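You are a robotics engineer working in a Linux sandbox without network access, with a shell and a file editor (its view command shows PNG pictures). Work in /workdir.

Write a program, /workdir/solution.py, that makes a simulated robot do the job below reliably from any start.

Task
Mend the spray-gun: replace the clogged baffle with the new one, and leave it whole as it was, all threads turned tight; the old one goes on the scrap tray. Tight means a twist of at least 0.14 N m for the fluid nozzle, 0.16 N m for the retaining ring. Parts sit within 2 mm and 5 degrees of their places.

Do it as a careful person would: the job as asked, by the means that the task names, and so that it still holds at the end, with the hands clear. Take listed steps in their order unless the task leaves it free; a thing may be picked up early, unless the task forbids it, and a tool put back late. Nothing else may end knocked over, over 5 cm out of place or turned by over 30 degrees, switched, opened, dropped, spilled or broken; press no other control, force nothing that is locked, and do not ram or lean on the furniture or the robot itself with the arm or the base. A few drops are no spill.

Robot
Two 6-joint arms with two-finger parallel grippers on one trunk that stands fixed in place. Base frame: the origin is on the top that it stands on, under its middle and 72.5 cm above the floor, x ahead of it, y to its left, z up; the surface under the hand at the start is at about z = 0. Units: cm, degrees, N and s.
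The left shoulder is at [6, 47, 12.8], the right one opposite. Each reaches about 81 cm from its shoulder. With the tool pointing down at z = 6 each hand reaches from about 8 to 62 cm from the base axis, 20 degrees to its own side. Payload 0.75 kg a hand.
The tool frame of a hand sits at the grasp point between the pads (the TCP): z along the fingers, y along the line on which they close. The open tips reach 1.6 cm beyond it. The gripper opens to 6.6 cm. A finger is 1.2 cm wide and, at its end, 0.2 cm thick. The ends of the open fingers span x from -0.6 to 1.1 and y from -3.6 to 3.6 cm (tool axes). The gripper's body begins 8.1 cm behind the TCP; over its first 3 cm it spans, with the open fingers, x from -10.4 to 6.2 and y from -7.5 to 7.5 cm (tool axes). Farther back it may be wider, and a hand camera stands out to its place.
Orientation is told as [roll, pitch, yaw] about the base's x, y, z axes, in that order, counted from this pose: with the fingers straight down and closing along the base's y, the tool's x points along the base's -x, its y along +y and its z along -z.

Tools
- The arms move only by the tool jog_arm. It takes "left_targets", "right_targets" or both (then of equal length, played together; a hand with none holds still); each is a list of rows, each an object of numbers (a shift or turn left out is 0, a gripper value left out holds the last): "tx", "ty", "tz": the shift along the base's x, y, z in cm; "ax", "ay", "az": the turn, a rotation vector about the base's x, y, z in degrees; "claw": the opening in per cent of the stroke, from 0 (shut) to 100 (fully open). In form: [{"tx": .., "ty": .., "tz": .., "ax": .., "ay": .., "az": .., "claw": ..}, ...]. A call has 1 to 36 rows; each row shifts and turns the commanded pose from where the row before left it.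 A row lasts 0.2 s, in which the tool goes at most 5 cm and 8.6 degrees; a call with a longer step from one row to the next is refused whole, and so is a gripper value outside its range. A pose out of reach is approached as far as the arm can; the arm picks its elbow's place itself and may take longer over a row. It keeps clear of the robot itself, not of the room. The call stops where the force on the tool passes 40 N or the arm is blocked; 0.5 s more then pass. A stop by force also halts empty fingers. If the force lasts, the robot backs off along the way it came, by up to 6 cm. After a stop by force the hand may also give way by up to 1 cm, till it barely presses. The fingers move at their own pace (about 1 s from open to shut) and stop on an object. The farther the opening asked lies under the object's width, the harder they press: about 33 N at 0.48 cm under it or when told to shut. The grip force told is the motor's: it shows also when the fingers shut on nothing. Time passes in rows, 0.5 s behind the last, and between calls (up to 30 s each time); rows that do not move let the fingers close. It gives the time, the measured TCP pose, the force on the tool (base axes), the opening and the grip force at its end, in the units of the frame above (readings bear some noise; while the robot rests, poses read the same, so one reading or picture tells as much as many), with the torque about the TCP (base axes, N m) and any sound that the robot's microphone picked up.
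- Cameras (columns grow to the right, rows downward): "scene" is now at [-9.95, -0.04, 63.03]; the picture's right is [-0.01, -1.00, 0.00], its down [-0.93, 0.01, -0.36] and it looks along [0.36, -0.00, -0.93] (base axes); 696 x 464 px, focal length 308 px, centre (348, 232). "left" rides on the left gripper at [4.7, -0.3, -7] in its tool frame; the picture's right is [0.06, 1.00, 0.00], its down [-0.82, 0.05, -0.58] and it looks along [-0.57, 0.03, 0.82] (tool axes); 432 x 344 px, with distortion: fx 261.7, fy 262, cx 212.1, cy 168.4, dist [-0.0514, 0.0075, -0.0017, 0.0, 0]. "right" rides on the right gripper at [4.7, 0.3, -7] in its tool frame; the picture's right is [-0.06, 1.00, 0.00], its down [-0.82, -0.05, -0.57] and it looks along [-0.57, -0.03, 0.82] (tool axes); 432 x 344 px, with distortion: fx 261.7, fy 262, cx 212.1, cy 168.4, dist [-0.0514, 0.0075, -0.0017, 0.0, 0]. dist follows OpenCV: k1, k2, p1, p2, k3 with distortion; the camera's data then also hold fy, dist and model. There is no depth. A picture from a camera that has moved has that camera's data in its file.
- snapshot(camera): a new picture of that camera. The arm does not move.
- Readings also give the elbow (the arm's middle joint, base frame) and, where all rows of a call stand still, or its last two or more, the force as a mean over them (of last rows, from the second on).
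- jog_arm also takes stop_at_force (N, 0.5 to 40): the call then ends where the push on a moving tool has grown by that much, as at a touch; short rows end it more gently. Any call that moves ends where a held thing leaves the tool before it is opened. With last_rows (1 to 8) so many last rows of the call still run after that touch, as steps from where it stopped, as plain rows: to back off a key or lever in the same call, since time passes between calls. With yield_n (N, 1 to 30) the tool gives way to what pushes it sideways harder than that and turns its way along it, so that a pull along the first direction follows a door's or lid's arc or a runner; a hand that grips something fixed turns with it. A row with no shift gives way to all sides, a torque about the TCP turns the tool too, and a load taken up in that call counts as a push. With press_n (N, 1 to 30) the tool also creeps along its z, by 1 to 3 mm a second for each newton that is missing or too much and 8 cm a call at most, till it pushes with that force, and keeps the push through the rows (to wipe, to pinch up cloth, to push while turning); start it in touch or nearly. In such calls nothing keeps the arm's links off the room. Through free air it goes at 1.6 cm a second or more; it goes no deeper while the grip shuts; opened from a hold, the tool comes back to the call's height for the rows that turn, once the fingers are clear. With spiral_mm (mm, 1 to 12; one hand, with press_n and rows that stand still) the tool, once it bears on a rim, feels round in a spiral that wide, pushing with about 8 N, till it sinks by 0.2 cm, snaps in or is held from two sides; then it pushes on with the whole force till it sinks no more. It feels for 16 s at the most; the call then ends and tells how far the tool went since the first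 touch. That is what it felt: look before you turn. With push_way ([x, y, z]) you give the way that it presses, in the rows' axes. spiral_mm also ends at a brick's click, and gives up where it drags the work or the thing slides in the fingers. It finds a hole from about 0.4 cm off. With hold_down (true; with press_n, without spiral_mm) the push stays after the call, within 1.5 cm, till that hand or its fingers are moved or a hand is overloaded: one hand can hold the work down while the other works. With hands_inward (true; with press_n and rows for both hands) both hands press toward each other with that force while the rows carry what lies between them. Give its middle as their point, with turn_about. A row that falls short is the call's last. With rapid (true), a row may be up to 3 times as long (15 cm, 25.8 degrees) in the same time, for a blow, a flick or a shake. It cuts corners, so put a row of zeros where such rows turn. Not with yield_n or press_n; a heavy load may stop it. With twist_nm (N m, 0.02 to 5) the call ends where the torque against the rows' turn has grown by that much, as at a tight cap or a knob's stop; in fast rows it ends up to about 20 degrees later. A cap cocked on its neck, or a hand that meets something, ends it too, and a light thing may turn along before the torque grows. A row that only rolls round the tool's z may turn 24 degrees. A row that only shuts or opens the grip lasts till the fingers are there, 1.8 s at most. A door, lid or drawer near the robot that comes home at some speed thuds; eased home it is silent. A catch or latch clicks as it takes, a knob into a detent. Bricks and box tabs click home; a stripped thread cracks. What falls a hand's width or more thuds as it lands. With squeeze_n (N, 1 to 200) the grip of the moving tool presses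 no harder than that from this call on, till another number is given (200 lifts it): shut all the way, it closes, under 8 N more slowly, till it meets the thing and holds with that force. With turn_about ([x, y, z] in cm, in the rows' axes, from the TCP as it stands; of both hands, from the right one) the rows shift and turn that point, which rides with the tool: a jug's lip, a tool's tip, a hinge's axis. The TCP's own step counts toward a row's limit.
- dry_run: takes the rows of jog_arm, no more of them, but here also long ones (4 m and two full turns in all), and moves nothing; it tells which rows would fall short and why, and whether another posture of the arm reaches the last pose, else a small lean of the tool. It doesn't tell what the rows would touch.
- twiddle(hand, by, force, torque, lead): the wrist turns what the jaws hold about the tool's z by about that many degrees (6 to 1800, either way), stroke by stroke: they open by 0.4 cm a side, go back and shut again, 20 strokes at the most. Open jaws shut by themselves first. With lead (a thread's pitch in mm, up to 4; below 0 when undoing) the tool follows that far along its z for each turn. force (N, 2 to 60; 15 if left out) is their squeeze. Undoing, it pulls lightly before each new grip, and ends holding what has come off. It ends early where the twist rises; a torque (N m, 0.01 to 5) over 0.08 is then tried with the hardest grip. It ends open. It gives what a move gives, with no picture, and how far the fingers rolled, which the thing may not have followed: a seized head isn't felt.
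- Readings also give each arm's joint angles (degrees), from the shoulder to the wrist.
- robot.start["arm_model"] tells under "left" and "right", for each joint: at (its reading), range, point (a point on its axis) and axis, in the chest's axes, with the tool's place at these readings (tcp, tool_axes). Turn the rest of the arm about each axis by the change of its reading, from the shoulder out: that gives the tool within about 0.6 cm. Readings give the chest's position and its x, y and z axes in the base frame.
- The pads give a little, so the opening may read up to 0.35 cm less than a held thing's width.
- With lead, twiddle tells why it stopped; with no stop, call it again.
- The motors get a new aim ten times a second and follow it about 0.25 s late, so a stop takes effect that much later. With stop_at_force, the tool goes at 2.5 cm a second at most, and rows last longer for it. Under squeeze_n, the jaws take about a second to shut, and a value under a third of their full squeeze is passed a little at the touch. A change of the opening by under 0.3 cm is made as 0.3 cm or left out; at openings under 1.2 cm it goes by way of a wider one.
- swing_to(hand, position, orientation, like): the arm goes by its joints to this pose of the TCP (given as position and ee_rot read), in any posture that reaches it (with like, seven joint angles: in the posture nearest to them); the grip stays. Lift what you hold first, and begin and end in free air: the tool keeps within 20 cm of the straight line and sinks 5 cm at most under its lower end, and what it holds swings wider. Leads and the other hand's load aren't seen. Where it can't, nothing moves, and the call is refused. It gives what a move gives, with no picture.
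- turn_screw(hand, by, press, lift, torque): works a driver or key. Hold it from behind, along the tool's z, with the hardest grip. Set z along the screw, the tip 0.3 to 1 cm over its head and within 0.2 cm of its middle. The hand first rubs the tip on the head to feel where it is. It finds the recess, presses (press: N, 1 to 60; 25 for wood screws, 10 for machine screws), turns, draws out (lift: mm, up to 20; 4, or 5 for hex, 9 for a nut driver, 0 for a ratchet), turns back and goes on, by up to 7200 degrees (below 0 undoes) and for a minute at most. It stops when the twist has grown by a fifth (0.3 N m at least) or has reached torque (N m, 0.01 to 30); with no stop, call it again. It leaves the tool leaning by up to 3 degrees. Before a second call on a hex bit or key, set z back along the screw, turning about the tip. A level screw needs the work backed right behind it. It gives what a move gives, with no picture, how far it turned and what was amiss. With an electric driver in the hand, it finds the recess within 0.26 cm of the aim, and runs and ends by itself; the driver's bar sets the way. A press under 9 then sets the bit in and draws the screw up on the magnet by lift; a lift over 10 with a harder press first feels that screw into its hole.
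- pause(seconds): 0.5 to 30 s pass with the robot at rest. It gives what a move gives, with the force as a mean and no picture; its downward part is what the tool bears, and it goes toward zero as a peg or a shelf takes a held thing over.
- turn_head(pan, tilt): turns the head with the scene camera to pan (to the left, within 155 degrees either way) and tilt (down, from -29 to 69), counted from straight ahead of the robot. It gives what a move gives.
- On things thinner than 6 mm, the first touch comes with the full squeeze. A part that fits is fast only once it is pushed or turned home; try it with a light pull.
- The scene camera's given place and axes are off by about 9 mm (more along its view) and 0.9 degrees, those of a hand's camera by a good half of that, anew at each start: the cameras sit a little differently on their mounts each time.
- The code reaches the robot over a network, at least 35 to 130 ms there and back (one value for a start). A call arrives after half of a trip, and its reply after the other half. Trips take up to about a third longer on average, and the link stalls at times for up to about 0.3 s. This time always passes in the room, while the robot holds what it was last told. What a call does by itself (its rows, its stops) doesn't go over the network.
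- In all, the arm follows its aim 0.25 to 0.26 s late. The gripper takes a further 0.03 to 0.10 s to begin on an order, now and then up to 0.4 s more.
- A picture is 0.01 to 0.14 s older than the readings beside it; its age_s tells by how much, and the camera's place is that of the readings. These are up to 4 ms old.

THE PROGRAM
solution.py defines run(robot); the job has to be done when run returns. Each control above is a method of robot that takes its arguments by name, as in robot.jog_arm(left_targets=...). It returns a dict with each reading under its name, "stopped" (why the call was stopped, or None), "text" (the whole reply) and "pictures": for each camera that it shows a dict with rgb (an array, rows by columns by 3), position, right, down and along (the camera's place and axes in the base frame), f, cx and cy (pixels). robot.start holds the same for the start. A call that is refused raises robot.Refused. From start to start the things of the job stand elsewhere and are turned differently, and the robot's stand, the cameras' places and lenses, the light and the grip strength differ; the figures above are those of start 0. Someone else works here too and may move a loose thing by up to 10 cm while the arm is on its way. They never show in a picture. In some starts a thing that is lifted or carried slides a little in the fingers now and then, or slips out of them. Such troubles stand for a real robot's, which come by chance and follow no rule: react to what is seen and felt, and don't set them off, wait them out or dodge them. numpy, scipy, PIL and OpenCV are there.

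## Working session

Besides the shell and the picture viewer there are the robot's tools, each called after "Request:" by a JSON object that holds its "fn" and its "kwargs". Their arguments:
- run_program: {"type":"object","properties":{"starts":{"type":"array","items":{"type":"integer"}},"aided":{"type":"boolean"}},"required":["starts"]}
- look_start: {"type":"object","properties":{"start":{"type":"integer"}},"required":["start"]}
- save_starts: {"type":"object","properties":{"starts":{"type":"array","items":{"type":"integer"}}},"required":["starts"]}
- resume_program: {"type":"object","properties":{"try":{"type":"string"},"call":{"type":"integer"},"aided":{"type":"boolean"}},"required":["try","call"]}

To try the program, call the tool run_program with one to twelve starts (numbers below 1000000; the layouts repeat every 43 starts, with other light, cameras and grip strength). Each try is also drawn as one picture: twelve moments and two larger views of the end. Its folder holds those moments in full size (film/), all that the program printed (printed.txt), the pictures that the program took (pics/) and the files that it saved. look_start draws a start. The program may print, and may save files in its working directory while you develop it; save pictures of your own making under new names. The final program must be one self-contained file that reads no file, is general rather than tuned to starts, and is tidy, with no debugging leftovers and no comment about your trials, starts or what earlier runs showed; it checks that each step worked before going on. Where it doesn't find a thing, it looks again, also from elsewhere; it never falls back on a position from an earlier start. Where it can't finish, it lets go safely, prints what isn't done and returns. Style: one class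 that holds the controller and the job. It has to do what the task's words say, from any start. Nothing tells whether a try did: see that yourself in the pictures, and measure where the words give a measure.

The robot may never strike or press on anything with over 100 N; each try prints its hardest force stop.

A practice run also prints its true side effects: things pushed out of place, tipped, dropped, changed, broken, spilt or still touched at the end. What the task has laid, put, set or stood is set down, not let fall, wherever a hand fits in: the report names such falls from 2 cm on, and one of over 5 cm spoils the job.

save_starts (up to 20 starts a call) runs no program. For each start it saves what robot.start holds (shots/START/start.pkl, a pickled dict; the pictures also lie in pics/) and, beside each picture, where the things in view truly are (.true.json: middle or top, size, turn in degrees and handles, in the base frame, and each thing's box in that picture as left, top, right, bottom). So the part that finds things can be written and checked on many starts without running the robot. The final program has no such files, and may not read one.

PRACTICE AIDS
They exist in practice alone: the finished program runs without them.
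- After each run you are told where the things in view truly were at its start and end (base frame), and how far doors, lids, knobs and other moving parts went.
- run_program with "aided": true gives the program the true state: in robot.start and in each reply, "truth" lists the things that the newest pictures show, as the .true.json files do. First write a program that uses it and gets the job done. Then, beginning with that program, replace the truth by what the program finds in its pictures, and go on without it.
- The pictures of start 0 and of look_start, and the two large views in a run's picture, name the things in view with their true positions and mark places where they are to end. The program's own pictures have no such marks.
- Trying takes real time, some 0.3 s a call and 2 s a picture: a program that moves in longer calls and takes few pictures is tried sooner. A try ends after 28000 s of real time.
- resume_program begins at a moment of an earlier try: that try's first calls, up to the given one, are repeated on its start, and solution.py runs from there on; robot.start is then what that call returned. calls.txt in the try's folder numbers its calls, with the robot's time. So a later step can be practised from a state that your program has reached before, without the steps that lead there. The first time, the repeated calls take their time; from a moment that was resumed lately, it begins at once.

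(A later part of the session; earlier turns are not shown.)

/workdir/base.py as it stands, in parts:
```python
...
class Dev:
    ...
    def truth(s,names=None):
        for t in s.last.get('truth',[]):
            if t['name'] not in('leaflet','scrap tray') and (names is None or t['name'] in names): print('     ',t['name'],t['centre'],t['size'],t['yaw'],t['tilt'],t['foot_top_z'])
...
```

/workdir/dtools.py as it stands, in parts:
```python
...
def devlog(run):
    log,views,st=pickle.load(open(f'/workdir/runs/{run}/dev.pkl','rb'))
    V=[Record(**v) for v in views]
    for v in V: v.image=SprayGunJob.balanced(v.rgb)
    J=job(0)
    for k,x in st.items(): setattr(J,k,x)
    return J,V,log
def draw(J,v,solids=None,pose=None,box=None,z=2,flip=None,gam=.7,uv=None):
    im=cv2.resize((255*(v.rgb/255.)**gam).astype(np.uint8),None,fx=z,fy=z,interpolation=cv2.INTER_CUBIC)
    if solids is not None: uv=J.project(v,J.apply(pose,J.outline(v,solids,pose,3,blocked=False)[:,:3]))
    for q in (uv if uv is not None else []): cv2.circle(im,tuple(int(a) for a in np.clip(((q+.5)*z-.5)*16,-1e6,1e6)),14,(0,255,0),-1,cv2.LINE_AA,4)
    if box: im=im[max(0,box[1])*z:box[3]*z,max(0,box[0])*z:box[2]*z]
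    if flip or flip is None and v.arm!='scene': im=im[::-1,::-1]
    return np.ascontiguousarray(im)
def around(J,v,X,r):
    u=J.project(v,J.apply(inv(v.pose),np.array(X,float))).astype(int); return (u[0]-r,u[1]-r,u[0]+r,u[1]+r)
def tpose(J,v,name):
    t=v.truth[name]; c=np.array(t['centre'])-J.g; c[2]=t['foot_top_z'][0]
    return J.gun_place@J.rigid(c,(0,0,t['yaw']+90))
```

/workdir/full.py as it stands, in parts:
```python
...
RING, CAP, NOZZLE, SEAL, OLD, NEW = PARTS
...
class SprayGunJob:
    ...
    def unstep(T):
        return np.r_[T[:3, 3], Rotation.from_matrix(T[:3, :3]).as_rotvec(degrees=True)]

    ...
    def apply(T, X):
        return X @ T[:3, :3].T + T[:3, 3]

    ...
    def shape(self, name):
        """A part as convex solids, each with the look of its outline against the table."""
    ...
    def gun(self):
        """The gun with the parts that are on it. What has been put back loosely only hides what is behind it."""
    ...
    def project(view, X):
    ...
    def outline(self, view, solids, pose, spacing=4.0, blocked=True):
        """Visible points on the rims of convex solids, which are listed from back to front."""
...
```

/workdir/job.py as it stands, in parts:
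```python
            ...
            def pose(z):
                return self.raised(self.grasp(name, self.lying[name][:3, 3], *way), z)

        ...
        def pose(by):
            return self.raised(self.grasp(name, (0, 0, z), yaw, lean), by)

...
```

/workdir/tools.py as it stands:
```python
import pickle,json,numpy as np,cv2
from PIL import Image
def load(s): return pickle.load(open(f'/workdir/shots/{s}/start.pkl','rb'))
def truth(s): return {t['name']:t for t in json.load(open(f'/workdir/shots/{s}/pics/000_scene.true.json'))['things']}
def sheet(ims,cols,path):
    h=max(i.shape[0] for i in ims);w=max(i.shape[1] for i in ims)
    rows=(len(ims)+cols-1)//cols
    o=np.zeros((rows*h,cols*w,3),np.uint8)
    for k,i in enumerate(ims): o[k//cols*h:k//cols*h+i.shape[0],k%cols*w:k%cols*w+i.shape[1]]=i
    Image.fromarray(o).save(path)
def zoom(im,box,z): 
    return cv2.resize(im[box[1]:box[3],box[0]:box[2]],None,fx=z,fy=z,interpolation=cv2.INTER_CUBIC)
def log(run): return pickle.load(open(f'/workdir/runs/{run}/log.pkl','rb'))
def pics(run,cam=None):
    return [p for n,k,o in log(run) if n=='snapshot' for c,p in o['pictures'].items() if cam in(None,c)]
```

```bash
cd /workdir; for s in 0 1 2 5 8 15 19; do echo == $s; grep -v "^  File\|^    [a-zA-Z~^]\|Traceback" runs/014_start$s/log.txt | tail -5 | cut -c1-220; done; echo; grep -n "" runs/014_start6/log.txt | sed -n '/scrap/,$p' | cut -d: -f2- | cut -c1-210
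```

```text
== 0
  77  144.5  > take_off air cap
             ~~~~~~~~~~~~~~~~~~~~~~~~~~^^^^^^^^^^^^^^^
             ~~~~~~~~~~~~~~~~~~~~~~~~~~^^^^^^^^^^^^^^^
RuntimeError: there is no clear way

== 1
                         ~~~~~~^^^
             ~~~~~~~~~~~~~~~~~~~~~~~~~~^^^^^^^^^^^^^^^
             ~~~~~~~~~~~~~~~~~~~~~~~~~~^^^^^^^^^^^^^^^
RuntimeError: there is no clear way

== 2
                         ~~~~~~^^^
             ~~~~~~~~~~~~~~~~~~~~~~~~~~^^^^^^^^^^^^^^^
             ~~~~~~~~~~~~~~~~~~~~~~~~~~^^^^^^^^^^^^^^^
RuntimeError: there is no clear way

== 5
 210  354.3      locate 43 scene new baffle [0.09, 0.07, 0.05] None true [13.4  6.9] 0.00 yaw -89.0 tilt 0
             ~~~~~~~~~~~~~~~~~~~~~~~~~~^^^^^^^^^^^^^^^
             ~~~~~~~~~~~~~~~~~~~~~~~~~~^^^^^^^^^^^^^^^
RuntimeError: there is no clear way

== 8
                         ~~~~~~^^^
             ~~~~~~~~~~~~~~~~~~~~~~~~~~^^^^^^^^^^^^^^^
             ~~~~~~~~~~~~~~~~~~~~~~~~~~^^^^^^^^^^^^^^^
RuntimeError: there is no clear way

== 15
                         ~~~~~~^^^
             ~~~~~~~~~~~~~~~~~~~~~~~~~~^^^^^^^^^^^^^^^
             ~~~~~~~~~~~~~~~~~~~~~~~~~~^^^^^^^^^^^^^^^
RuntimeError: there is no clear way

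== 19
                         ~~~~~~^^^
             ~~~~~~~~~~~~~~~~~~~~~~~~~~^^^^^^^^^^^^^^^
             ~~~~~~~~~~~~~~~~~~~~~~~~~~^^^^^^^^^^^^^^^
RuntimeError: there is no clear way


 187  322.4  > scrap
 188  326.4    travel [-0.6  39.85 30.  ] -> None p [-0.85 39.77 30.18] zax [ 0.6  -0.53] yaw -0.3 F [-0.1, -0.4, -4.4] Tz 0.03 gap 4.48 0.1
 188  326.4    > calibrate [((0, -15, 26), 80, 5), ((0, -10, 22), 80, 15)]
 189  330.1      travel [  0. -15.  26.] -> None p [  0.17 -14.97  24.7 ] zax [0.03 3.55] yaw 79.8 F [-3.2, -6.3, -3.6] Tz -0.02 gap 6.59 0.1
 190  330.1      sight 37 True [0.71] change [-1.18  0.19  0.28 -0.62 -1.25  3.71] at [ -1.02 -14.77  24.98]
 191  332.2      travel [  0. -10.  22.] -> None p [ -0.07 -10.04  22.05] zax [ 2.68 14.68] yaw 80.1 F [0.3, -0.4, 1.5] Tz -0.02 gap 6.59 0.0
 192  332.2      sight 38 True [0.71] change [-0.01  0.01 -0.03 -0.03 -0.04  0.01] at [ -0.08 -10.04  22.02]
 192  332.2    > calibrate [((0, -5, 21), 80, 10)]
 193  334.0      travel [ 0. -5. 21.] -> None p [-0.23 -5.11 20.57] zax [1.46 9.38] yaw 80.3 F [-4.0, -8.5, -4.3] Tz 0.0 gap 6.59 0.1
 194  334.0      sight 39 True [0.66] change [ 0.06  0.17 -0.04 -0.22  0.17 -0.02] at [-0.17 -4.94 20.53]
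 194  334.0    > take_off clogged baffle 80 10
 195  335.9      travel [ 0.    0.01 20.  ] 4.9 -> None p [ 0.12  0.05 19.78] zax [1.53 9.16] yaw 80.1 F [-4.2, -11.8, -5.0] Tz 0.03 gap 4.9 0.0
 196  335.9      sight 40 True [0.7] change [ 0.01  0.11 -0.17 -0.11  0.26  0.14] at [ 0.13  0.16 19.61]
 198  337.8      sight 41 True [0.61] change [ 0.    0.04  0.01 -0.12  0.08  0.09] at [ 0.04  0.07 15.19]
 199  339.4      sink_to [ 0.    0.01 14.02] -> None p [-0.13 -0.01 13.88] zax [1.44 9.89] yaw 80.1 F [4.7, 10.7, 1.0] Tz 0.03 gap 4.9 0.1
 200  340.2      trim True 1 [ 0.01  0.03 -0.01  0.37 -0.29  0.09]
 201  341.2      close_on clogged baffle [ 0.   0.  11.8] -> None p [-0.01 -0.06 13.87] zax [1.93 9.88] yaw 80.1 F [0.8, 2.3, 0.0] Tz 0.02 gap 3.2 33.3
 204  345.3      hold 42 clogged baffle [0.89, 0.9] in hand [ 0.06 -0.02  2.18] ax [-10.55  -0.03] gap 3.2 est [ 0.09  0.14 19.48] yaw 1.5 true [ 0.1 -0.1] 19.60 yaw -90.0 tilt 0
 204  345.3    > survey
 205  345.3      find_tray True [0.89, 0.43]
 205  345.3      locate 43 scene retaining ring [0.91, 0.26] [-13.64   7.44   0.01] true [-13.6   7.6] 0.00 yaw 106.0 tilt 0
 205  345.3      locate 43 scene air cap [0.79, 0.68, 0.64] [-11.69  15.37  -0.01] true [-11.4  15.8] 0.00 yaw -88.0 tilt 0
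 205  345.3      locate 43 scene fluid nozzle [0.44] None true [-13.8  -1.4] 0.00 yaw 112.0 tilt 0
 205  345.3      locate 43 scene seal ring [0.92] [ 8.59 22.96  0.03] true [ 9. 23.] 0.00 yaw -88.0 tilt 0
 205  345.3      locate 43 scene new baffle [0.93, 0.93] [-0.51 15.59  0.06] true [-0.2 15.7] 0.00 yaw 67.0 tilt 0
 206  350.9    travel [-12.82 -19.87  12.02] -> None p [-12.7  -19.7   12.84] zax [5.32 9.98] yaw 60.2 F [0.8, 0.2, 3.0] Tz 0.0 gap 3.2 32.7
 207  350.9    hold 44 clogged baffle [0.76, 0.78] in hand [ 0.05 -0.02  2.21] ax [-10.01   0.01] gap 3.2 est [-12.5  -19.36  10.67] yaw -18.0 true [-12.8 -19.6] 10.70 yaw -110.0 tilt 2
 207  350.9    find_tray True [0.92, 0.42]
 207  350.9    > set_down [-12.11 -18.42   0.17] 60
 208  350.9      hold 45 clogged baffle [0.78, 0.78] in hand [ 0.04 -0.02  2.22] ax [-9.68  0.01] gap 3.2 est [-12.49 -19.35  10.66] yaw -17.9 true [-12.8 -19.6] 10.60 yaw -110.0 tilt 2
 210  354.3      hold 46 clogged baffle [0.8, 0.8] in hand [ 0.04 -0.02  2.22] ax [-9.9  -0.02] gap 3.2 est [-12.16 -18.36   2.18] yaw -17.7 true [-12.5 -18.6] 2.30 yaw -110.0 tilt 1
 211  356.2      sink_to [-12.3  -18.71   3.06] -> None p [-12.31 -18.6    3.06] zax [4.83 8.69] yaw 60.2 F [0.8, 1.1, 3.4] Tz -0.04 gap 3.2 32.8
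 215  359.3      lower [-12.3  -18.71   1.36] -> True p [-12.41 -18.63   2.44] zax [5.25 8.66] yaw 60.2 F [-1.2, -0.8, 11.0] Tz -0.04 gap 3.2 33.1
 217  361.1      let_go  -> None p [-12.47 -18.56   2.49] zax [5.6  8.79] yaw 60.1 F [0.7, -0.5, -1.5] Tz 0.0 gap 4.8 0.1
 219  362.9      locate 47 right clogged baffle [0.77] [-12.34 -18.45   0.22] true [-12.6 -18.5] 0.40 yaw -110.0 tilt 0
 220  366.9    travel [ -0.6  -48.15  30.  ] -> None p [ -0.58 -48.09  29.99] zax [-0.01  0.12] yaw -0.1 F [-4.0, 1.0, -4.4] Tz 0.0 gap 4.8 0.1
 220  366.9  > survey
 221  366.9    find_tray True [0.9, 0.42]
 221  366.9    locate 48 scene retaining ring [0.9] [-13.64   7.43   0.01] true [-13.6   7.6] 0.00 yaw 106.0 tilt 0
 221  366.9    locate 48 scene air cap [0.81, 0.64, 0.64] [-11.71  15.37  -0.01] true [-11.4  15.8] 0.00 yaw -88.0 tilt 0
 221  366.9    locate 48 scene fluid nozzle [0.47] [-13.82  -1.41   0.04] true [-13.8  -1.4] 0.00 yaw 112.0 tilt 0
 221  366.9    locate 48 scene seal ring [0.91] [ 8.59 22.97  0.03] true [ 9. 23.] 0.00 yaw -88.0 tilt 0
 221  366.9    locate 48 scene clogged baffle [0.73] [-12.26 -18.72  -0.03] true [-12.6 -18.5] 0.40 yaw -110.0 tilt 0
 221  366.9    locate 48 scene new baffle [0.88, 0.88] [-0.52 15.61  0.06] true [-0.2 15.7] 0.00 yaw 67.0 tilt 0
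 221  366.9  > pick_up new baffle
 221  366.9    best_grasp new baffle [-0.51 15.59  0.  ] -> (-135, 0) p [-0.91 39.82 30.57] zax [ 1.3  -0.72] yaw -0.1 F [0.8, -0.3, 1.0] Tz -0.04 gap 4.48 0.1
 222  373.6    travel [-0.66 15.43  9.9 ] 5.2 -> None p [-0.44 15.66  9.57] zax [-0.07  0.42] yaw -134.8 F [-2.9, 4.1, 0.2] Tz 0.01 gap 5.18 0.1
 223  373.6    locate 49 left new baffle [0.81, 0.81] [-0.65 15.41 -0.14] true [-0.2 15.7] 0.00 yaw 67.0 tilt 0
 225  376.1    locate 50 left new baffle [0.78, 0.78] [-0.63 15.33 -0.19] true [-0.2 15.7] 0.00 yaw 67.0 tilt 0
 226  378.6    sink_to [-0.79 15.18  1.86] -> None p [-0.76 15.11  1.77] zax [-0.2   0.17] yaw -135.2 F [1.0, -1.6, 2.4] Tz -0.08 gap 5.18 0.1
 227  378.6    locate 51 left new baffle [0.64, 0.64] [-0.61 15.31 -0.15] true [-0.2 15.7] 0.00 yaw 67.0 tilt 0
 227  378.6    trim True 0 [ 0.   -0.05  0.03  0.17  0.2  -0.23]
 228  380.8    close_on new baffle [-0.61 15.31 -0.15] -> None p [-0.93 15.17  1.63] zax [-0.27  0.22] yaw -134.9 F [1.4, -0.4, 13.4] Tz 0.01 gap 3.26 33.3
 230  382.6    hold 52 new baffle [0.55, 0.56] in hand [0.19 0.   1.8 ] ax [ 0.36 -0.1 ] gap 3.26 est [-0.97 15.4   4.82] yaw 22.5 true [-0.4 15.7] 5.00 yaw 67.0 tilt 0
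 230  382.6  > put_on
 231  387.8    travel [ 0.08 -0.19 21.5 ] -> None p [ 0.27 -0.45 20.88] zax [-0.77  0.86] yaw -66.3 F [-4.3, 8.3, -3.3] Tz -0.01 gap 3.26 32.9
 232  387.8    hold 53 new baffle [0.55, 0.56] in hand [0.24 0.   1.73] ax [ 0.31 -0.04] gap 3.26 est [ 0.15 -0.2  19.16] yaw 90.7 true [ 0.3 -0.2] 19.20 yaw 135.0 tilt 1
 232  387.8    sight 53 True [0.67] change [ 0.12  0.03 -0.   -0.04  0.02 -0.09] at [ 0.4  -0.42 20.88]
 234  390.2    hold 54 new baffle [0.62, 0.62] in hand [ 0.24 -0.    1.73] ax [0.36 0.01] gap 3.26 est [ 0.1  -0.07 16.13] yaw 90.7 true [0.2 0. ] 16.10 yaw 135.0 tilt 0
 234  390.2    sight 54 True [0.66] change [ 0.01 -0.01  0.05  0.04  0.18  0.07] at [ 0.22 -0.32 17.91]
 235  392.8    sink_to [ 0.1  -0.23 16.83] -> None p [ 0.08 -0.13 16.88] zax [-0.15  0.11] yaw -66.3 F [5.7, -10.9, 1.3] Tz -0.01 gap 3.26 32.5
 236  392.8    hold 55 new baffle [0.6, 0.6] in hand [0.23 0.   1.74] ax [ 0.43 -0.04] gap 3.26 est [-0.01  0.09 15.14] yaw 90.6 true [0.  0.2] 15.10 yaw 135.0 tilt 0
 236  392.8    sight 55 True [0.68] change [ 0.02 -0.   -0.02  0.03  0.04  0.04] at [ 0.1  -0.13 16.85]
 248  403.5    trim False 12 [-0.03  0.02 -0.11 -0.78 -0.28 -0.  ]
 249  404.3    dip 0.4 -> None p [ 0.11 -0.29 16.42] zax [ 0.11 -0.5 ] yaw -66.2 F [0.9, -2.7, 3.6] Tz 0.0 gap 3.23 33.4
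 265  416.7    lower [ 0.12 -0.31 12.94] -> True p [ 0.07 -0.34 13.52] zax [-0.07 -0.16] yaw -66.1 F [0.8, -3.1, 14.3] Tz -0.08 gap 3.23 32.8
 267  418.5  let_go  -> None p [ 0.1  -0.32 13.51] zax [ 0.06 -0.2 ] yaw -66.1 F [3.3, -6.4, 2.8] Tz 0.04 gap 4.83 0.0
 269  420.9  sight 56 True [0.67] change [-0.   -0.    0.01 -0.07 -0.03  0.11] at [ 0.11 -0.21 21.56]
 269  420.9  placed new baffle true [0. 0.] 11.80 yaw 135.0 tilt 0
 269  420.9  > survey
 270  420.9    find_tray True [0.9, 0.43]
 270  420.9    locate 57 scene retaining ring [0.9, 0.24] [-13.65   7.43   0.03] true [-13.6   7.6] 0.00 yaw 106.0 tilt 0
 270  420.9    locate 57 scene air cap [0.81, 0.69, 0.67] [-11.72  15.37  -0.01] true [-11.4  15.8] 0.00 yaw -88.0 tilt 0
 270  420.9    locate 57 scene fluid nozzle [0.68] [-13.79  -1.52   0.04] true [-13.8  -1.4] 0.00 yaw 112.0 tilt 0
 270  420.9    locate 57 scene seal ring [0.91] [ 8.59 22.97  0.03] true [ 9. 23.] 0.00 yaw -88.0 tilt 0
 270  420.9    locate 57 scene clogged baffle [0.72] [-12.19 -18.71  -0.02] true [-12.6 -18.5] 0.40 yaw -110.0 tilt 0
 270  420.9  > pick_up seal ring
 270  420.9    best_grasp seal ring [ 8.32 23.04 -0.11] -> (-90, 0) p [ 0.11 -0.21 21.56] zax [ 0.27 -0.4 ] yaw -65.9 F [-4.6, 8.6, -4.3] Tz 0.02 gap 4.83 0.1
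 271  426.4    travel [ 8.32 22.82  9.71] 4.9 -> None p [ 8.73 22.94 10.15] zax [ 0.46 -0.06] yaw -90.2 F [0.9, -0.6, 3.9] Tz -0.04 gap 4.83 0.0
 272  426.4    locate 58 left seal ring [0.78] [ 8.39 23.08 -0.18] true [ 9. 23.] 0.00 yaw -88.0 tilt 0
 274  428.4    locate 59 left seal ring [0.79] [ 8.43 23.03 -0.26] true [ 9. 23.] 0.00 yaw -88.0 tilt 0
 275  430.0    sink_to [ 8.43 22.81  1.71] -> None p [ 8.49 22.64  1.75] zax [-0.01  0.  ] yaw -89.9 F [0.7, -0.9, 2.5] Tz 0.0 gap 4.83 0.1
 276  430.0    locate 60 left seal ring [0.83] [ 8.45 23.03 -0.26] true [ 9. 23.] 0.00 yaw -88.0 tilt 0
 288  439.6    trim False 12 [ 0.01  0.25  0.07 -0.19 -0.66 -0.15]
 289  440.8    close_on seal ring [ 8.45 23.03 -0.26] -> None p [ 7.78 22.89  1.61] zax [-0.02 -0.22] yaw -90.0 F [-3.8, 4.6, 9.4] Tz -0.06 gap 2.98 32.6
 291  442.6    hold 61 seal ring [0.86, 0.9] in hand [-0.09  0.01  1.92] ax [0.14 0.59] gap 2.98 est [ 7.15 22.66  4.46] yaw -1.8 true [ 7.8 22.8] 4.70 yaw -88.0 tilt 0
 291  442.6  > put_on
 292  447.1    travel [-0.02  0.08 21.5 ] -> None p [ 0.16 -0.23 21.11] zax [0.14 0.48] yaw -89.8 F [-4.6, 9.3, -5.0] Tz 0.0 gap 2.98 32.9
 293  447.1    hold 62 seal ring [0.7, 0.73] in hand [-0.05  0.    1.86] ax [-0.04  0.49] gap 2.98 est [ 0.17 -0.26 19.25] yaw 1.9 true [ 0.2 -0.2] 19.40 yaw -88.0 tilt 0
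 293  447.1    sight 62 True [0.6] change [-0.04  0.01  0.01 -0.01 -0.07 -0.02] at [ 0.12 -0.22 21.12]
 295  449.2    hold 63 seal ring [0.72, 0.73] in hand [-0.05 -0.    1.84] ax [-0.03  0.44] gap 2.98 est [-0.   -0.12 16.28] yaw 3.5 true [0.  0.1] 16.30 yaw -88.0 tilt 1
 295  449.2    sight 63 True [0.68] change [-0.05  0.01  0.01 -0.03 -0.08  0.03] at [-0.06 -0.06 18.14]
 296  451.4    sink_to [-0.01  0.05 16.94] -> None p [-0.07  0.07 16.94] zax [ 0.4  -0.23] yaw -90.1 F [4.5, -10.4, 2.0] Tz 0.0 gap 2.98 32.8
 297  451.4    hold 64 seal ring [0.79, 0.8] in hand [-0.05  0.    1.83] ax [0.29 0.37] gap 2.98 est [-0.05  0.01 15.12] yaw 4.0 true [0.1 0.2] 15.10 yaw -88.0 tilt 1
 297  451.4    sight 64 True [0.67] change [-0.01  0.01  0.02  0.07 -0.05  0.01] at [-0.08  0.08 16.97]
 308  461.1    trim True 11 [-0.01  0.02  0.06  0.15 -0.17  0.09]
 309  461.8    dip 0.4 -> None p [ 0.08 -0.11 16.5 ] zax [0.65 0.33] yaw -89.9 F [-0.3, 1.1, 1.5] Tz 0.02 gap 2.98 33.7
 311  463.4    lower [ 0.09 -0.11 14.23] -> True p [-0.01 -0.2  16.37] zax [0.15 0.13] yaw -89.9 F [0.0, -3.8, 12.5] Tz -0.01 gap 2.98 33.3
 313  464.4    hold 65 seal ring [0.76, 0.78] in hand [-0.05  0.    1.81] ax [0.6  0.32] gap 2.98 est [-0.04  0.12 14.82] yaw 2.7 true [0.1 0.3] 14.80 yaw -88.0 tilt 1
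 313  464.4    sight 65 True [0.65] change [-0.    0.01 -0.01  0.02 -0.03 -0.04] at [-0.05  0.15 16.62]
 319  470.0    trim True 6 [-0.02  0.   -0.03 -0.25  0.04  0.04]
 320  470.7    dip 0.4 -> None p [-0.06 -0.09 16.22] zax [0.07 0.64] yaw -90.1 F [-1.6, 4.2, -0.7] Tz 0.03 gap 2.98 33.1
 328  476.9    lower [-0.07 -0.09 14.21] -> True p [-0.09 -0.17 14.79] zax [0.48 0.13] yaw -89.9 F [2.1, -4.8, 10.0] Tz -0.02 gap 2.98 32.8
 330  478.7  let_go  -> None p [-0.04 -0.17 14.79] zax [0.58 0.14] yaw -89.9 F [2.6, -3.6, 1.8] Tz 0.01 gap 4.48 0.1
 332  480.9  sight 66 True [0.72] change [ 0.   -0.02  0.03 -0.03 -0.02 -0.03] at [-0.06 -0.1  21.39]
 332  480.9  placed seal ring true [-0.1  0. ] 13.00 yaw -89.0 tilt 0
 332  480.9  > survey
 333  480.9    find_tray True [0.9, 0.43]
 333  480.9    locate 67 scene retaining ring [0.9, 0.28] [-13.63   7.44   0.  ] true [-13.6   7.6] 0.00 yaw 106.0 tilt 0
 333  480.9    locate 67 scene air cap [0.79, 0.65, 0.65] [-11.7   15.39  -0.  ] true [-11.4  15.8] 0.00 yaw -88.0 tilt 0
 333  480.9    locate 67 scene fluid nozzle [0.65] [-13.78  -1.55   0.04] true [-13.8  -1.4] 0.00 yaw 112.0 tilt 0
 333  480.9    locate 67 scene clogged baffle [0.72] [-12.2  -18.7   -0.02] true [-12.6 -18.5] 0.40 yaw -110.0 tilt 0
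 333  480.9  > pick_up fluid nozzle
 333  480.9    best_grasp fluid nozzle [-13.85  -2.02  -0.04] -> (-90, 0) p [-0.06 -0.1  21.39] zax [0.58 0.31] yaw -89.9 F [-4.1, 8.9, -5.2] Tz -0.01 gap 4.48 0.0
 334  485.4    travel [-13.85  -2.24   9.91] 3.96 -> None p [-13.68  -2.28  10.1 ] zax [ 0.02 -0.45] yaw -90.2 F [-0.4, -2.1, 2.7] Tz -0.04 gap 3.97 0.1
 335  485.4    locate 68 left fluid nozzle [0.71] [-13.8   -1.9   -0.02] true [-13.8  -1.4] 0.00 yaw 112.0 tilt 0
 337  487.2    locate 69 left fluid nozzle [0.75] [-13.84  -2.04   0.02] true [-13.8  -1.4] 0.00 yaw 112.0 tilt 0
 338  489.3    sink_to [-13.84  -2.26   2.12] -> None p [-13.95  -2.4    1.99] zax [0.17 0.29] yaw -90.2 F [1.2, -1.2, 2.4] Tz -0.02 gap 3.97 0.1
 339  489.3    locate 70 left fluid nozzle [0.72] [-13.85  -2.07   0.12] true [-13.8  -1.4] 0.00 yaw 112.0 tilt 0
 343  492.8    trim True 4 [-0.06 -0.02 -0.03  0.57  0.03  0.2 ]
 344  493.9    close_on fluid nozzle [-13.85  -2.07   0.12] -> None p [-13.87  -2.39   2.05] zax [-0.13  0.47] yaw -89.8 F [-0.7, 4.7, 0.4] Tz 0.02 gap 1.95 33.5
 346  495.7    hold 71 fluid nozzle [0.67, 0.67] in hand [0.26 0.01 1.98] ax [ 0.43 -0.  ] gap 1.95 est [-14.    -2.08   4.91] yaw -1.4 true [-13.9  -1.4] 4.80 yaw 113.0 tilt 0
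 346  495.7  > put_on
 347  499.4    travel [-0.01 -0.27 21.5 ] -> None p [ 0.1  -0.26 21.4 ] zax [-0.25  0.71] yaw -90.0 F [-5.1, 10.0, -5.1] Tz 0.01 gap 1.95 32.9
 348  499.4    hold 72 fluid nozzle [0.58, 0.6] in hand [0.31 0.01 1.9 ] ax [ 0.26 -0.06] gap 1.95 est [ 0.11  0.06 19.5 ] yaw -2.9 true [0.2 0.2] 19.40 yaw 112.0 tilt 0
 348  499.4    sight 72 True [0.67] change [-0.02  0.   -0.01  0.04 -0.   -0.01] at [ 0.08 -0.26 21.38]
 350  501.7    hold 73 fluid nozzle [0.54, 0.57] in hand [0.3  0.01 1.89] ax [ 0.43 -0.09] gap 1.95 est [-0.04 -0.15 16.23] yaw -4.0 true [0.1 0. ] 16.10 yaw 112.0 tilt 1
 350  501.7    sight 73 True [0.68] change [ 0.01  0.    0.01 -0.03  0.05  0.02] at [-0.04 -0.46 18.13]
 351  503.6    sink_to [-0.01 -0.32 16.99] -> None p [ 0.01 -0.29 17.02] zax [0.15 0.24] yaw -90.2 F [5.0, -8.9, 2.6] Tz 0.02 gap 1.95 33.0
 352  503.6    hold 74 fluid nozzle [0.55, 0.55] in hand [0.3  0.01 1.89] ax [ 0.43 -0.1 ] gap 1.95 est [ 0.03  0.02 15.13] yaw -4.6 true [0.1 0.2] 15.00 yaw 112.0 tilt 1
 352  503.6    sight 74 True [0.67] change [-0.01  0.01 -0.01  0.07 -0.04 -0.  ] at [-0.   -0.28 17.01]
 355  506.9    trim True 3 [ 0.02  0.01 -0.03 -0.24 -0.4   0.13]
 356  507.9    dip 0.4 -> None p [-0.   -0.37 16.57] zax [ 0.3 -0. ] yaw -89.9 F [-2.1, 0.9, 2.2] Tz -0.01 gap 1.95 32.7
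 359  510.4    lower [ 0.01 -0.38 15.48] -> True p [-0.11 -0.47 16.22] zax [-0.2  -0.01] yaw -90.0 F [0.9, -4.8, 13.7] Tz 0.03 gap 1.95 32.8
 361  512.3  let_go  -> None p [-0.07 -0.47 16.26] zax [-0.   -0.01] yaw -90.0 F [-2.5, 6.1, -2.6] Tz 0.03 gap 3.55 0.1
 363  518.1  trim True 1 [-0.    0.1   0.02 -0.44 -0.11  0.21]
 364  519.1  close_on fluid nozzle [ 0.    0.   14.19] -> None p [-0.02  0.28 16.18] zax [ 0.   -0.53] yaw 80.3 F [-2.1, 0.4, -0.5] Tz -0.06 gap 2.05 33.1
 365  519.1        fluid nozzle true [0. 0.] 14.30 yaw 112.0 tilt 0 | cap true [-11.4  15.8] 0.00 yaw -88.0 tilt 0
 366  525.7  turn 14.04 80 -100 7.5 -> None p [ 0.07 -0.31 16.65] zax [ 0.59 -0.83] yaw -99.5 F [1.6, -2.9, 7.2] Tz 0.03 gap 2.05 33.2
 366  525.7  turned 179.525031117104
 367  525.7        fluid nozzle true [0.3 0.3] 14.70 yaw -68.0 tilt 2 | cap true [-11.4  15.8] 0.00 yaw -88.0 tilt 0
 369  527.5  ! jog_arm {'heard': 'thud'}
 369  527.5  let_go  -> None p [ 0.11 -0.33 16.66] zax [ 0.67 -0.95] yaw -99.5 F [0.9, 0.8, 0.1] Tz 0.0 gap 3.55 0.0
 370  532.9  trim True 0 [ 0.06 -0.04  0.02 -0.2   0.07 -0.08]
Traceback (most recent call last):
  File "solution.py", line 1094, in run
    if PARTS[name].pitch: screw(J, A, variant)
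                          ~~~~~^^^^^^^^^^^^^^^
  File "solution.py", line 1062, in screw
    J.take_hold_again(arm, z, 80); peek()
    ~~~~~~~~~~~~~~~~~^^^^^^^^^^^^
  File "solution.py", line 886, in take_hold_again
    self.close_on(arm, name, self.rigid((0, 0, z)))
    ~~~~~~~~~~~~~^^^^^^^^^^^^^^^^^^^^^^^^^^^^^^^^^^
  File "solution.py", line 1045, in f
    try: r = getattr(SprayGunJob, name)(self, *a, **k)
             ~~~~~~~~~~~~~~~~~~~~~~~~~~^^^^^^^^^^^^^^^
  File "solution.py", line 787, in close_on
    self.check_grip(arm)
    ~~~~~~~~~~~~~~~^^^^^
  File "solution.py", line 549, in check_grip
    raise RuntimeError("the %s isn't between the fingers" % arm.held)
RuntimeError: the fluid nozzle isn't between the fingers
```

```bash
cd /workdir; grep "locate\|free_spot" runs/014_start4/log.txt | cut -c1-200;  grep "locate.*new" runs/014_start13/log.txt | cut -c1-200; python3 - <<'E'
from dtools import *
J,V,log=devlog('014_start6')
for i in range(358,371):
    n,k,o=log[i]
    rows=k.get('left_targets',[])
    s=np.array([[r.get(a,0) for a in('tx','ty','tz','ax','ay','az')] for r in rows]).sum(0) if rows else None
    print(i+1,n,len(rows),s,{a:b for a,b in k.items() if a!='left_targets'},o['left_position'],o['left_ee_rot'],o['left_ft_force'],o['left_torque'],o['left_finger_gap'])
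print(log[365][2]['text'])
print(np.array([[r.get(a,0) for a in('tx','ty','tz','ax','ay','az')] for r in log[365][1]['left_targets']]))
E
```

```text
   5    4.8      locate 1 scene new baffle [0.84, 0.84] [-6.89 10.67 -0.02] true [-6.8 10.6] 0.00 yaw 141.0 tilt 0
  60  120.4      locate 12 scene new baffle [0.82, 0.81] [-6.89 10.67 -0.01] true [-6.8 10.6] 0.00 yaw 141.0 tilt 0
  60  120.4    free_spot  -> (array([12.,  7.,  0.]), -90) p [ 0.14 -0.31 21.2 ] zax [0.52 1.16] yaw 79.9 F [0.6, 1.0, -3.3] Tz 0.03 gap 4.56 32.2
  73  140.9      locate 15 left retaining ring [0.74] [11.81  7.03  0.09] true [11.6  7.3] 0.00 yaw 108.0 tilt 0
  85  154.9      locate 19 scene retaining ring [0.35, 0.25, 0.22] None true [11.6  7.3] 0.00 yaw 108.0 tilt 0
  85  154.9      locate 19 scene new baffle [0.81, 0.81] [-6.9  10.66 -0.01] true [-6.8 10.6] 0.00 yaw 141.0 tilt 0
  85  154.9    free_spot  -> (array([14., -1.,  0.]), -90) p [-0.07 -0.11 21.29] zax [0.06 0.43] yaw -90.2 F [1.1, 0.3, -4.9] Tz -0.03 gap 2.88 32.6
 100  172.6      locate 22 left air cap [0.69, 0.62, 0.6] [13.9  -1.1  -0.19] true [13.9 -0.6] 0.00 yaw -90.0 tilt 0
 144  262.5      locate 26 scene retaining ring [0.32, 0.24, 0.23] None true [11.6  7.3] 0.00 yaw 108.0 tilt 0
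 144  262.5      locate 26 scene air cap [0.58, 0.52, 0.49] [-25.04  -6.37   0.04] true [13.9 -0.6] 0.00 yaw -90.0 tilt 0
 144  262.5      locate 26 scene new baffle [0.83, 0.82] [-6.9  10.67 -0.01] true [-6.8 10.6] 0.00 yaw 141.0 tilt 0
 144  262.5    free_spot  -> (array([14., -1.,  0.]), -90) p [ 0.47 -0.35 21.3 ] zax [ 1.31 -0.45] yaw 79.1 F [1.1, -0.8, -5.1] Tz -0.03 gap 1.95 33.2
   5    7.8      locate 1 scene new baffle [0.37, 0.31, 0.27] None true [ 1.1 12.9] 0.00 yaw 180.0 tilt 0
  67  134.4      locate 12 scene new baffle [0.39, 0.3, 0.27] None true [ 1.1 12.9] 0.00 yaw 180.0 tilt 0
  91  171.2      locate 19 scene new baffle [0.38, 0.31, 0.28] None true [ 1.1 12.9] 0.00 yaw 180.0 tilt 0
 152  287.4      locate 26 scene new baffle [0.37, 0.34, 0.32] None true [ 1.1 12.9] 0.00 yaw 180.0 tilt 0
 178  325.4      locate 33 scene new baffle [0.36, 0.36, 0.31] None true [ 1.1 12.9] 0.00 yaw 180.0 tilt 0
 214  371.8      locate 43 scene new baffle [0.4, 0.35, 0.32] None true [ 1.1 12.9] 0.00 yaw 180.0 tilt 0
 231  397.3    locate 48 scene new baffle [0.4, 0.36, 0.31] None true [ 1.1 12.9] 0.00 yaw 180.0 tilt 0
359 jog_arm 1 [ 0.02  0.01 -0.2   0.11 -0.2   0.03] {} [26.94, 3.91, 16.26] [-2.5, -1.6, -89.1] [0.9, -4.8, 13.7] [0.35, 0.15, 0.03] 1.95
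360 jog_arm 1 [-0.14 -0.1   1.25 -1.52 -0.36 -0.02] {} [26.94, 3.91, 16.26] [-2.5, -1.6, -89.1] [-3.9, 7.3, -5.1] [-0.16, 0.07, 0.02] 1.95
361 jog_arm 1 [0. 0. 0. 0. 0. 0.] {} [26.98, 3.91, 16.29] [-2.3, -1.6, -89.1] [-2.5, 6.1, -2.6] [0.04, 0.05, 0.03] 3.55
362 jog_arm 22 [ -0.15   0.71   0.52   2.74  11.25 169.72] {} [26.89, 4.59, 16.18] [1.8, 2.4, 80.8] [2.2, -2.5, -0.3] [-0.13, -0.06, -0.03] 3.55
363 jog_arm 1 [ 0.44  0.01 -0.26  0.04 -0.05  0.35] {} [27.09, 4.69, 16.19] [1.8, 2.4, 81.2] [0.8, -0.2, -1.3] [0.07, 0.06, -0.03] 3.55
364 jog_arm 1 [0. 0. 0. 0. 0. 0.] {} [27.04, 4.66, 16.21] [1.9, 2.5, 81.3] [-2.1, 0.4, -0.5] [-0.01, 0.03, -0.06] 2.05Traceback (most recent call last):
  File "<stdin>", line 7, in <module>
KeyError: 'left_position'
```

```bash
cd /workdir; python3 - <<'E'
from dtools import *
J,V,log=devlog('014_start6')
for i in range(365,371):
    n,k,o=log[i]
    if 'left_position' not in o: continue
    rows=k.get('left_targets',[])
    s=np.array([[r.get(a,0) for a in('tx','ty','tz','ax','ay','az')] for r in rows]).sum(0) if rows else None
    print(i+1,n,len(rows),s,{a:b for a,b in k.items() if a!='left_targets'},o['left_position'],o['left_ee_rot'],o['left_ft_force'],o['left_torque'],o['left_finger_gap'])
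print(log[365][2]['text'])
print(np.array([[r.get(a,0) for a in('tx','ty','tz','ax','ay','az')] for r in log[365][1]['left_targets']]))
import glob
fs=sorted(glob.glob('runs/014_start6/pics/*left.png'))[-3:]; print(fs)
ims=[np.array(Image.open(f).convert('RGB'))[::-1,::-1] for f in fs]
J,V,log=devlog('014_start13'); v=V[1]; P=tpose(J,v,NEW); ims=[zoom(i,(106,60,326,280),2) for i in ims]+[draw(J,v,None,None,around(J,v,P[:3,3],37),z=6)]
J,V,log=devlog('014_start4'); v=V[26]; ims.append(draw(J,v,None,None,around(J,v,(-25,-6.4,0),37),z=6))
sheet(ims,3,'tmp/a.png')
E
```

```text
366 jog_arm 24 [  -0.17   -0.64   -0.55   -3.52   -8.86 -180.38] {'twist_nm': 0.1} [27.12, 4.07, 16.68] [-1.3, -2.7, -98.6] [1.6, -2.9, 7.2] [0.18, 0.06, 0.03] 2.05
368 jog_arm 1 [ 0.11 -0.02  0.73 -0.75 -0.41  0.63] {} [27.13, 4.07, 16.68] [-1.2, -2.7, -98.9] [-0.5, -1.8, 1.2] [0.13, 0.12, -0.01] 2.05
369 jog_arm 1 [0. 0. 0. 0. 0. 0.] {} [27.16, 4.05, 16.69] [-1.2, -2.8, -98.6] [0.9, 0.8, 0.1] [0.03, -0.05, 0.0] 3.55
370 jog_arm 24 [ -0.22   0.59   0.03   4.59  11.11 179.37] {} [27.15, 4.55, 16.13] [2.0, 2.2, 80.9] [4.9, -8.1, 2.5] [0.15, 0.13, 0.0] 3.55
371 jog_arm 1 [0. 0. 0. 0. 0. 0.] {} [26.98, 4.59, 16.13] [2.2, 2.0, 80.9] [2.3, -4.6, 0.1] [0.18, 0.22, -0.08] 0.93
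time_s: 525.7
left_position: [27.12, 4.07, 16.68]
left_ee_rot: [-1.3, -2.7, -98.6]
left_ft_force: [1.6, -2.9, 7.2]
left_torque: [0.18, 0.06, 0.03]
left_finger_gap: 2.05
left_grasp_force: 33.2
left_joint angles: [62.7, 23.3, 0.0, 69.3, 2.6, 86.0, -36.1]
left_elbow: [14.01, 31.6, 38.01]
right_position: [26.26, -44.45, 29.92]
right_ee_rot: [1.5, -0.3, -3.9]
right_ft_force: [-1.2, 0.6, 0.5]
right_torque: [0.02, -0.01, -0.02]
right_finger_gap: 4.8
right_grasp_force: 0.0
right_joint angles: [5.8, -27.8, 0.0, 102.8, 1.5, 104.5, 10.1]
right_elbow: [-2.7, -47.89, 42.12]
left joints allow a turn about the tool's z of: [130.0, -210.0]
chest position: [-0.02, 0.0, 12.8]
chest axes: [[1.0, 0.0, 0.0001], [0.0, 1.0, 0.0], [-0.0001, 0.0, 1.0]]
head pan, tilt: [0.1, 68.8]
[[-0.14 -0.05 -0.5   1.21 -0.13 -8.15]
 [ 0.03 -0.01 -0.   -0.19 -0.36 -7.49]
 [ 0.23  0.09 -0.   -0.19 -0.36 -7.21]
 [ 0.02 -0.02 -0.   -0.19 -0.36 -7.49]
 [ 0.02 -0.02 -0.   -0.19 -0.36 -7.49]
 [ 0.02 -0.02 -0.   -0.19 -0.36 -7.49]
 [ 0.01 -0.03 -0.   -0.19 -0.36 -7.49]
 [ 0.01 -0.03 -0.   -0.19 -0.36 -7.49]
 [ 0.01 -0.03 -0.   -0.19 -0.36 -7.49]
 [ 0.   -0.03 -0.   -0.19 -0.36 -7.49]
 [-0.21 -0.13 -0.   -0.19 -0.36 -7.77]
 [-0.   -0.03 -0.   -0.19 -0.36 -7.49]
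 [-0.01 -0.03 -0.   -0.19 -0.36 -7.49]
 [-0.01 -0.03 -0.   -0.19 -0.36 -7.49]
 [-0.01 -0.02 -0.   -0.19 -0.36 -7.49]
 [-0.02 -0.02 -0.   -0.19 -0.36 -7.49]
 [-0.02 -0.02 -0.   -0.19 -0.36 -7.49]
 [-0.02 -0.02 -0.   -0.19 -0.36 -7.49]
 [-0.02 -0.01 -0.   -0.19 -0.36 -7.49]
 [-0.03 -0.01 -0.   -0.19 -0.36 -7.49]
 [-0.03 -0.01 -0.   -0.19 -0.36 -7.49]
 [ 0.05 -0.16  0.   -0.64 -0.63 -7.47]
 [-0.03  0.   -0.   -0.16 -0.42 -7.49]
 [-0.03  0.   -0.   -0.16 -0.42 -7.49]]
['runs/014_start6/pics/390_left.png', 'runs/014_start6/pics/404_left.png', 'runs/014_start6/pics/406_left.png']
```

View /workdir/tmp/a.png

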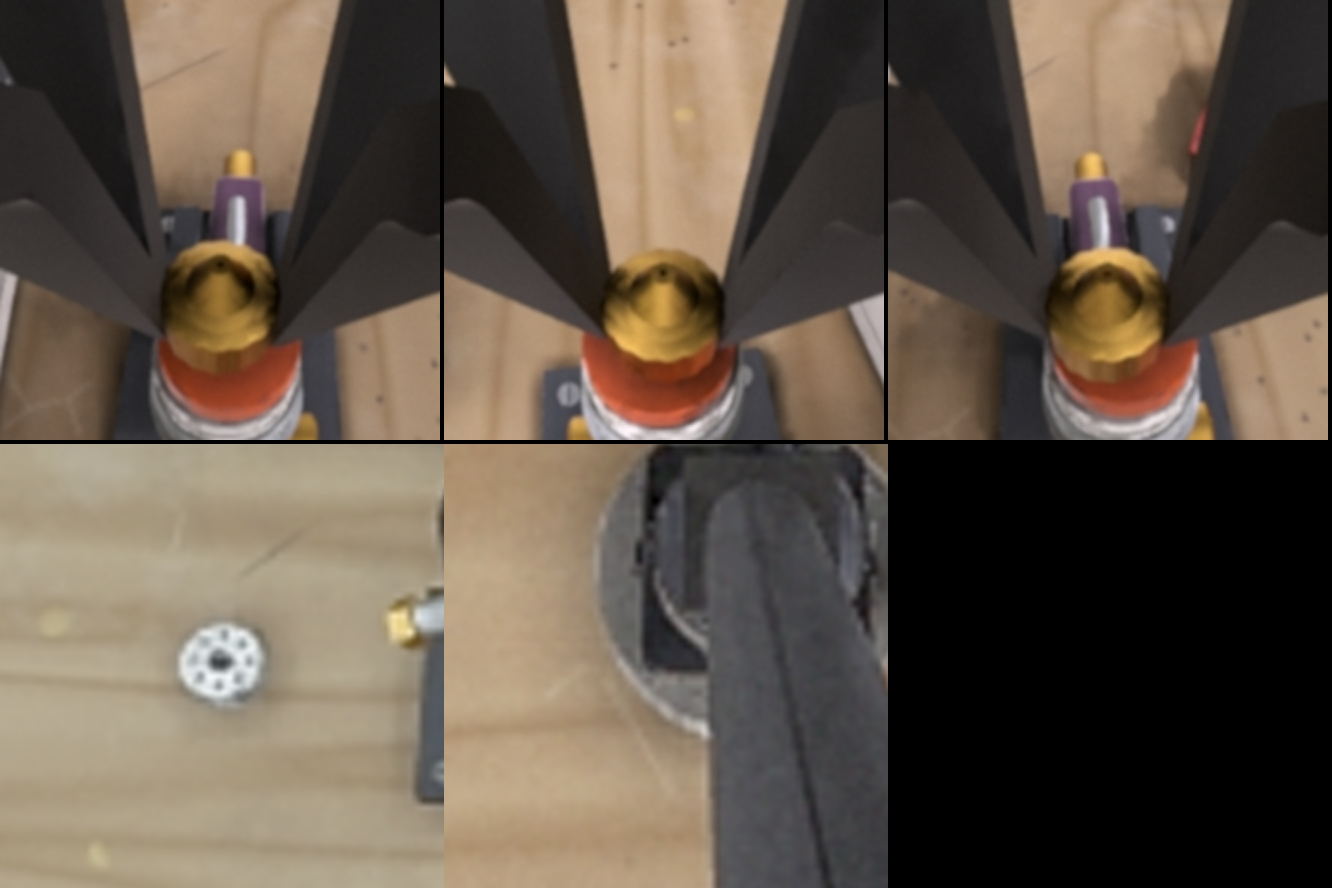

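```bash
cd /workdir; python3 - <<'E'
from dtools import *
ims=[]
for run,ids in (('013_start12',(9,17,24,31)),('014_start6',(55,64,65,74))):
    J,V,log=devlog(run)
    for i in ids:
        v=V[i]; J.fitted=v.fitted
        if run[:3]=='014': v.blocked[:]=0
        uv=J.project(v,J.apply(inv(v.pose)@J.gun_place,J.outline(v,J.gun(),inv(v.pose)@J.gun_place,4)[:,:3]))
        ims.append(draw(J,v,box=(116,20,316,320),z=2,uv=uv))
sheet(ims,4,'tmp/a.png')
E
```

```text
(no output)
```

View /workdir/tmp/a.png

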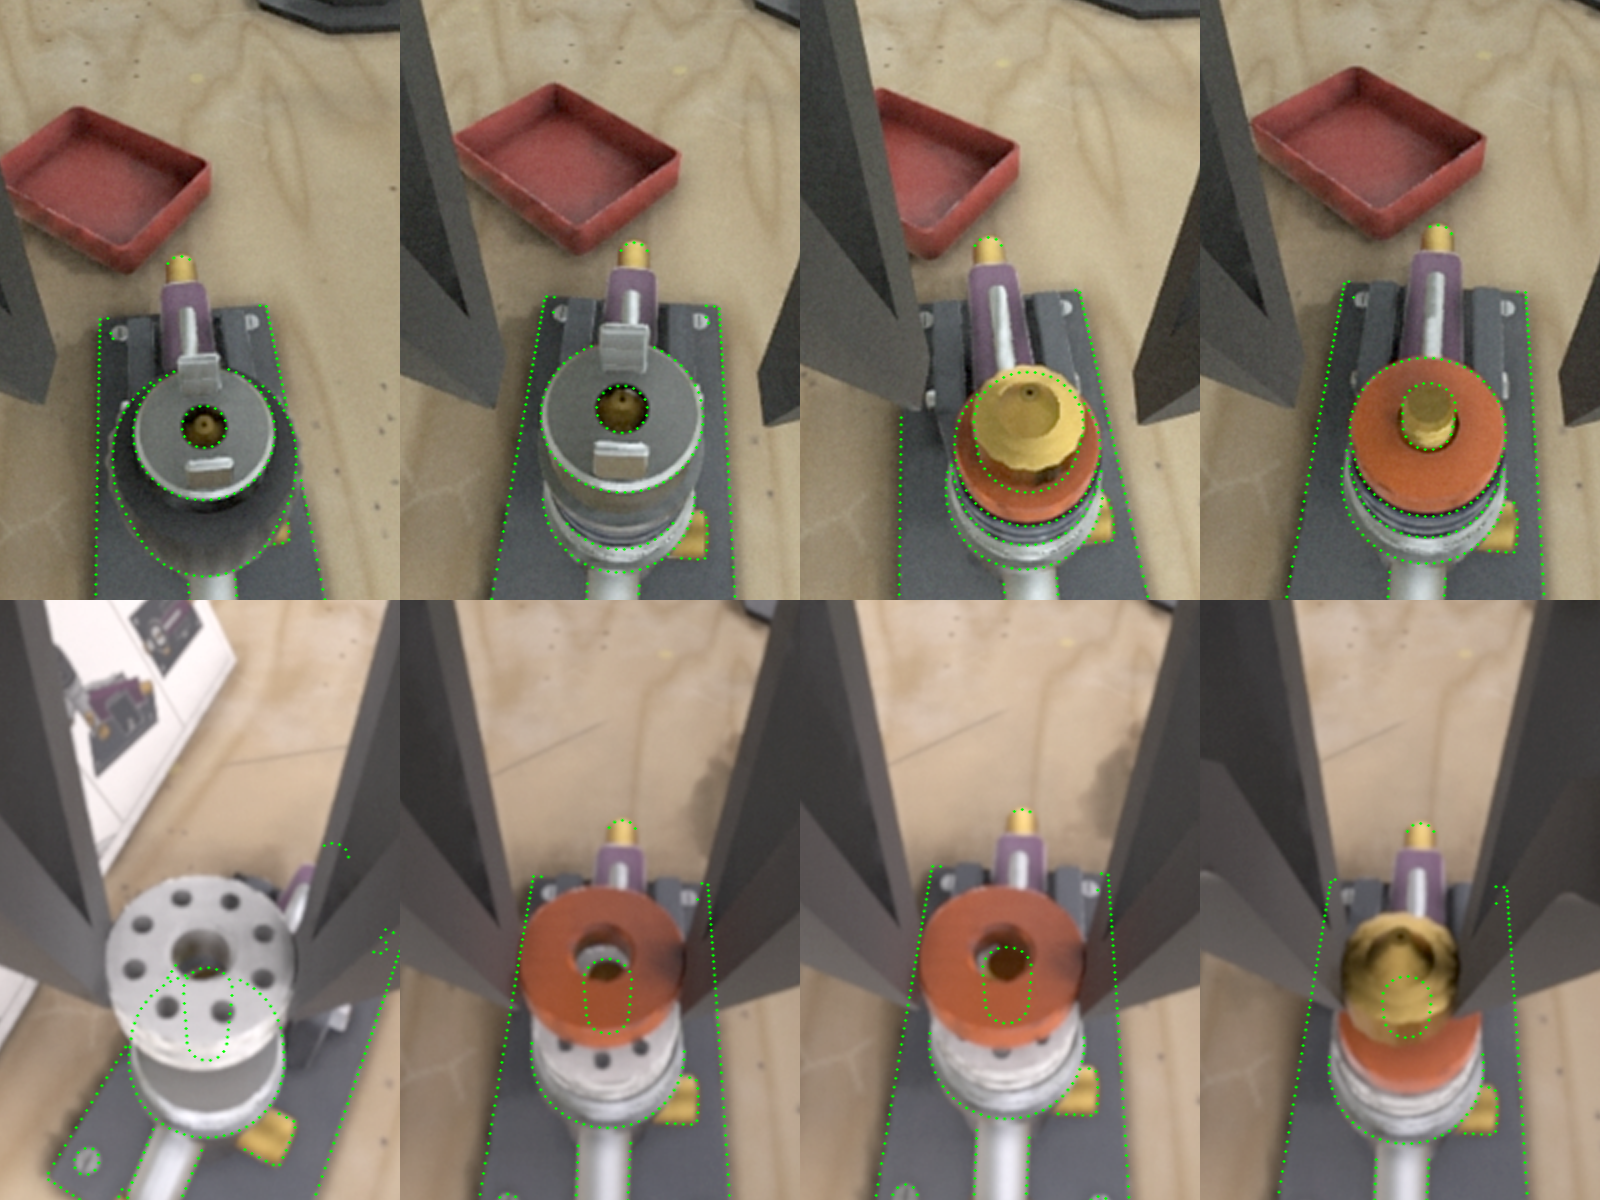

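```bash
cd /workdir; python3 - <<'E'
from dtools import *
ims=[]
J,V,log=devlog('014_start6')
for i in (55,64,65,74):
    v=V[i]; J.fitted=v.fitted; v.blocked[:]=0
    H=V[i+1].hold if i in(64,) else v.hold
    P=v.pose@inv(v.mount)@H
    t=v.truth[v.held]; print(i,P[:3,3],t)
    uv=J.project(v,J.apply(inv(v.pose)@J.gun_place,J.outline(v,J.gun(),inv(v.pose)@J.gun_place,4)[:,:3]))
    uv2=J.project(v,J.apply(inv(v.pose)@P,J.outline(v,J.shape(v.held),inv(v.pose)@P,3)[:,:3]))
    ims.append(draw(J,v,box=around(J,v,(0,0,14.7),75),z=5,uv=np.vstack([uv,uv2])))
    print('cam',v.pose[:3,3], 'mount',J.unstep(inv(J.left.given_mount)@v.mount), v.focal, v.centre, v.dist)
sheet(ims,2,'tmp/a.png')
E
```

```text
55 [ 0.08  0.13 15.15] {'name': 'new baffle', 'centre': [27.0, 4.2, 15.7], 'size': [3.4, 3.4, 1.2], 'yaw': 135.0, 'tilt': 0, 'foot_top_z': [15.1, 16.3]}
cam [-2.07  4.14 24.36] mount [-0.03  0.15 -0.54 -0.27  0.04 -0.54] [261.7 262. ] [212.1 168.4] [-0.05  0.01 -0.    0.    0.  ]
64 [ 0.1   0.06 15.14] {'name': 'seal ring', 'centre': [27.1, 4.2, 15.6], 'size': [3.1, 3.1, 0.8], 'yaw': -88.0, 'tilt': 1, 'foot_top_z': [15.1, 16.0]}
cam [-0.33  4.94 24.42] mount [-0.03  0.15 -0.54 -0.27  0.04 -0.54] [261.7 262. ] [212.1 168.4] [-0.05  0.01 -0.    0.    0.  ]
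65 [ 0.08  0.14 14.81] {'name': 'seal ring', 'centre': [27.1, 4.3, 15.3], 'size': [3.1, 3.1, 0.8], 'yaw': -88.0, 'tilt': 1, 'foot_top_z': [14.8, 15.7]}
cam [-0.31  4.89 24.17] mount [-0.03  0.15 -0.54 -0.27  0.04 -0.54] [261.7 262. ] [212.1 168.4] [-0.05  0.01 -0.    0.    0.  ]
74 [ 0.12  0.02 15.14] {'name': 'fluid nozzle', 'centre': [27.1, 4.2, 16.1], 'size': [2.2, 2.2, 2.1], 'yaw': 112.0, 'tilt': 1, 'foot_top_z': [15.0, 17.2]}
cam [-0.26  4.48 24.52] mount [-0.03  0.15 -0.54 -0.27  0.04 -0.54] [261.7 262. ] [212.1 168.4] [-0.05  0.01 -0.    0.    0.  ]
```

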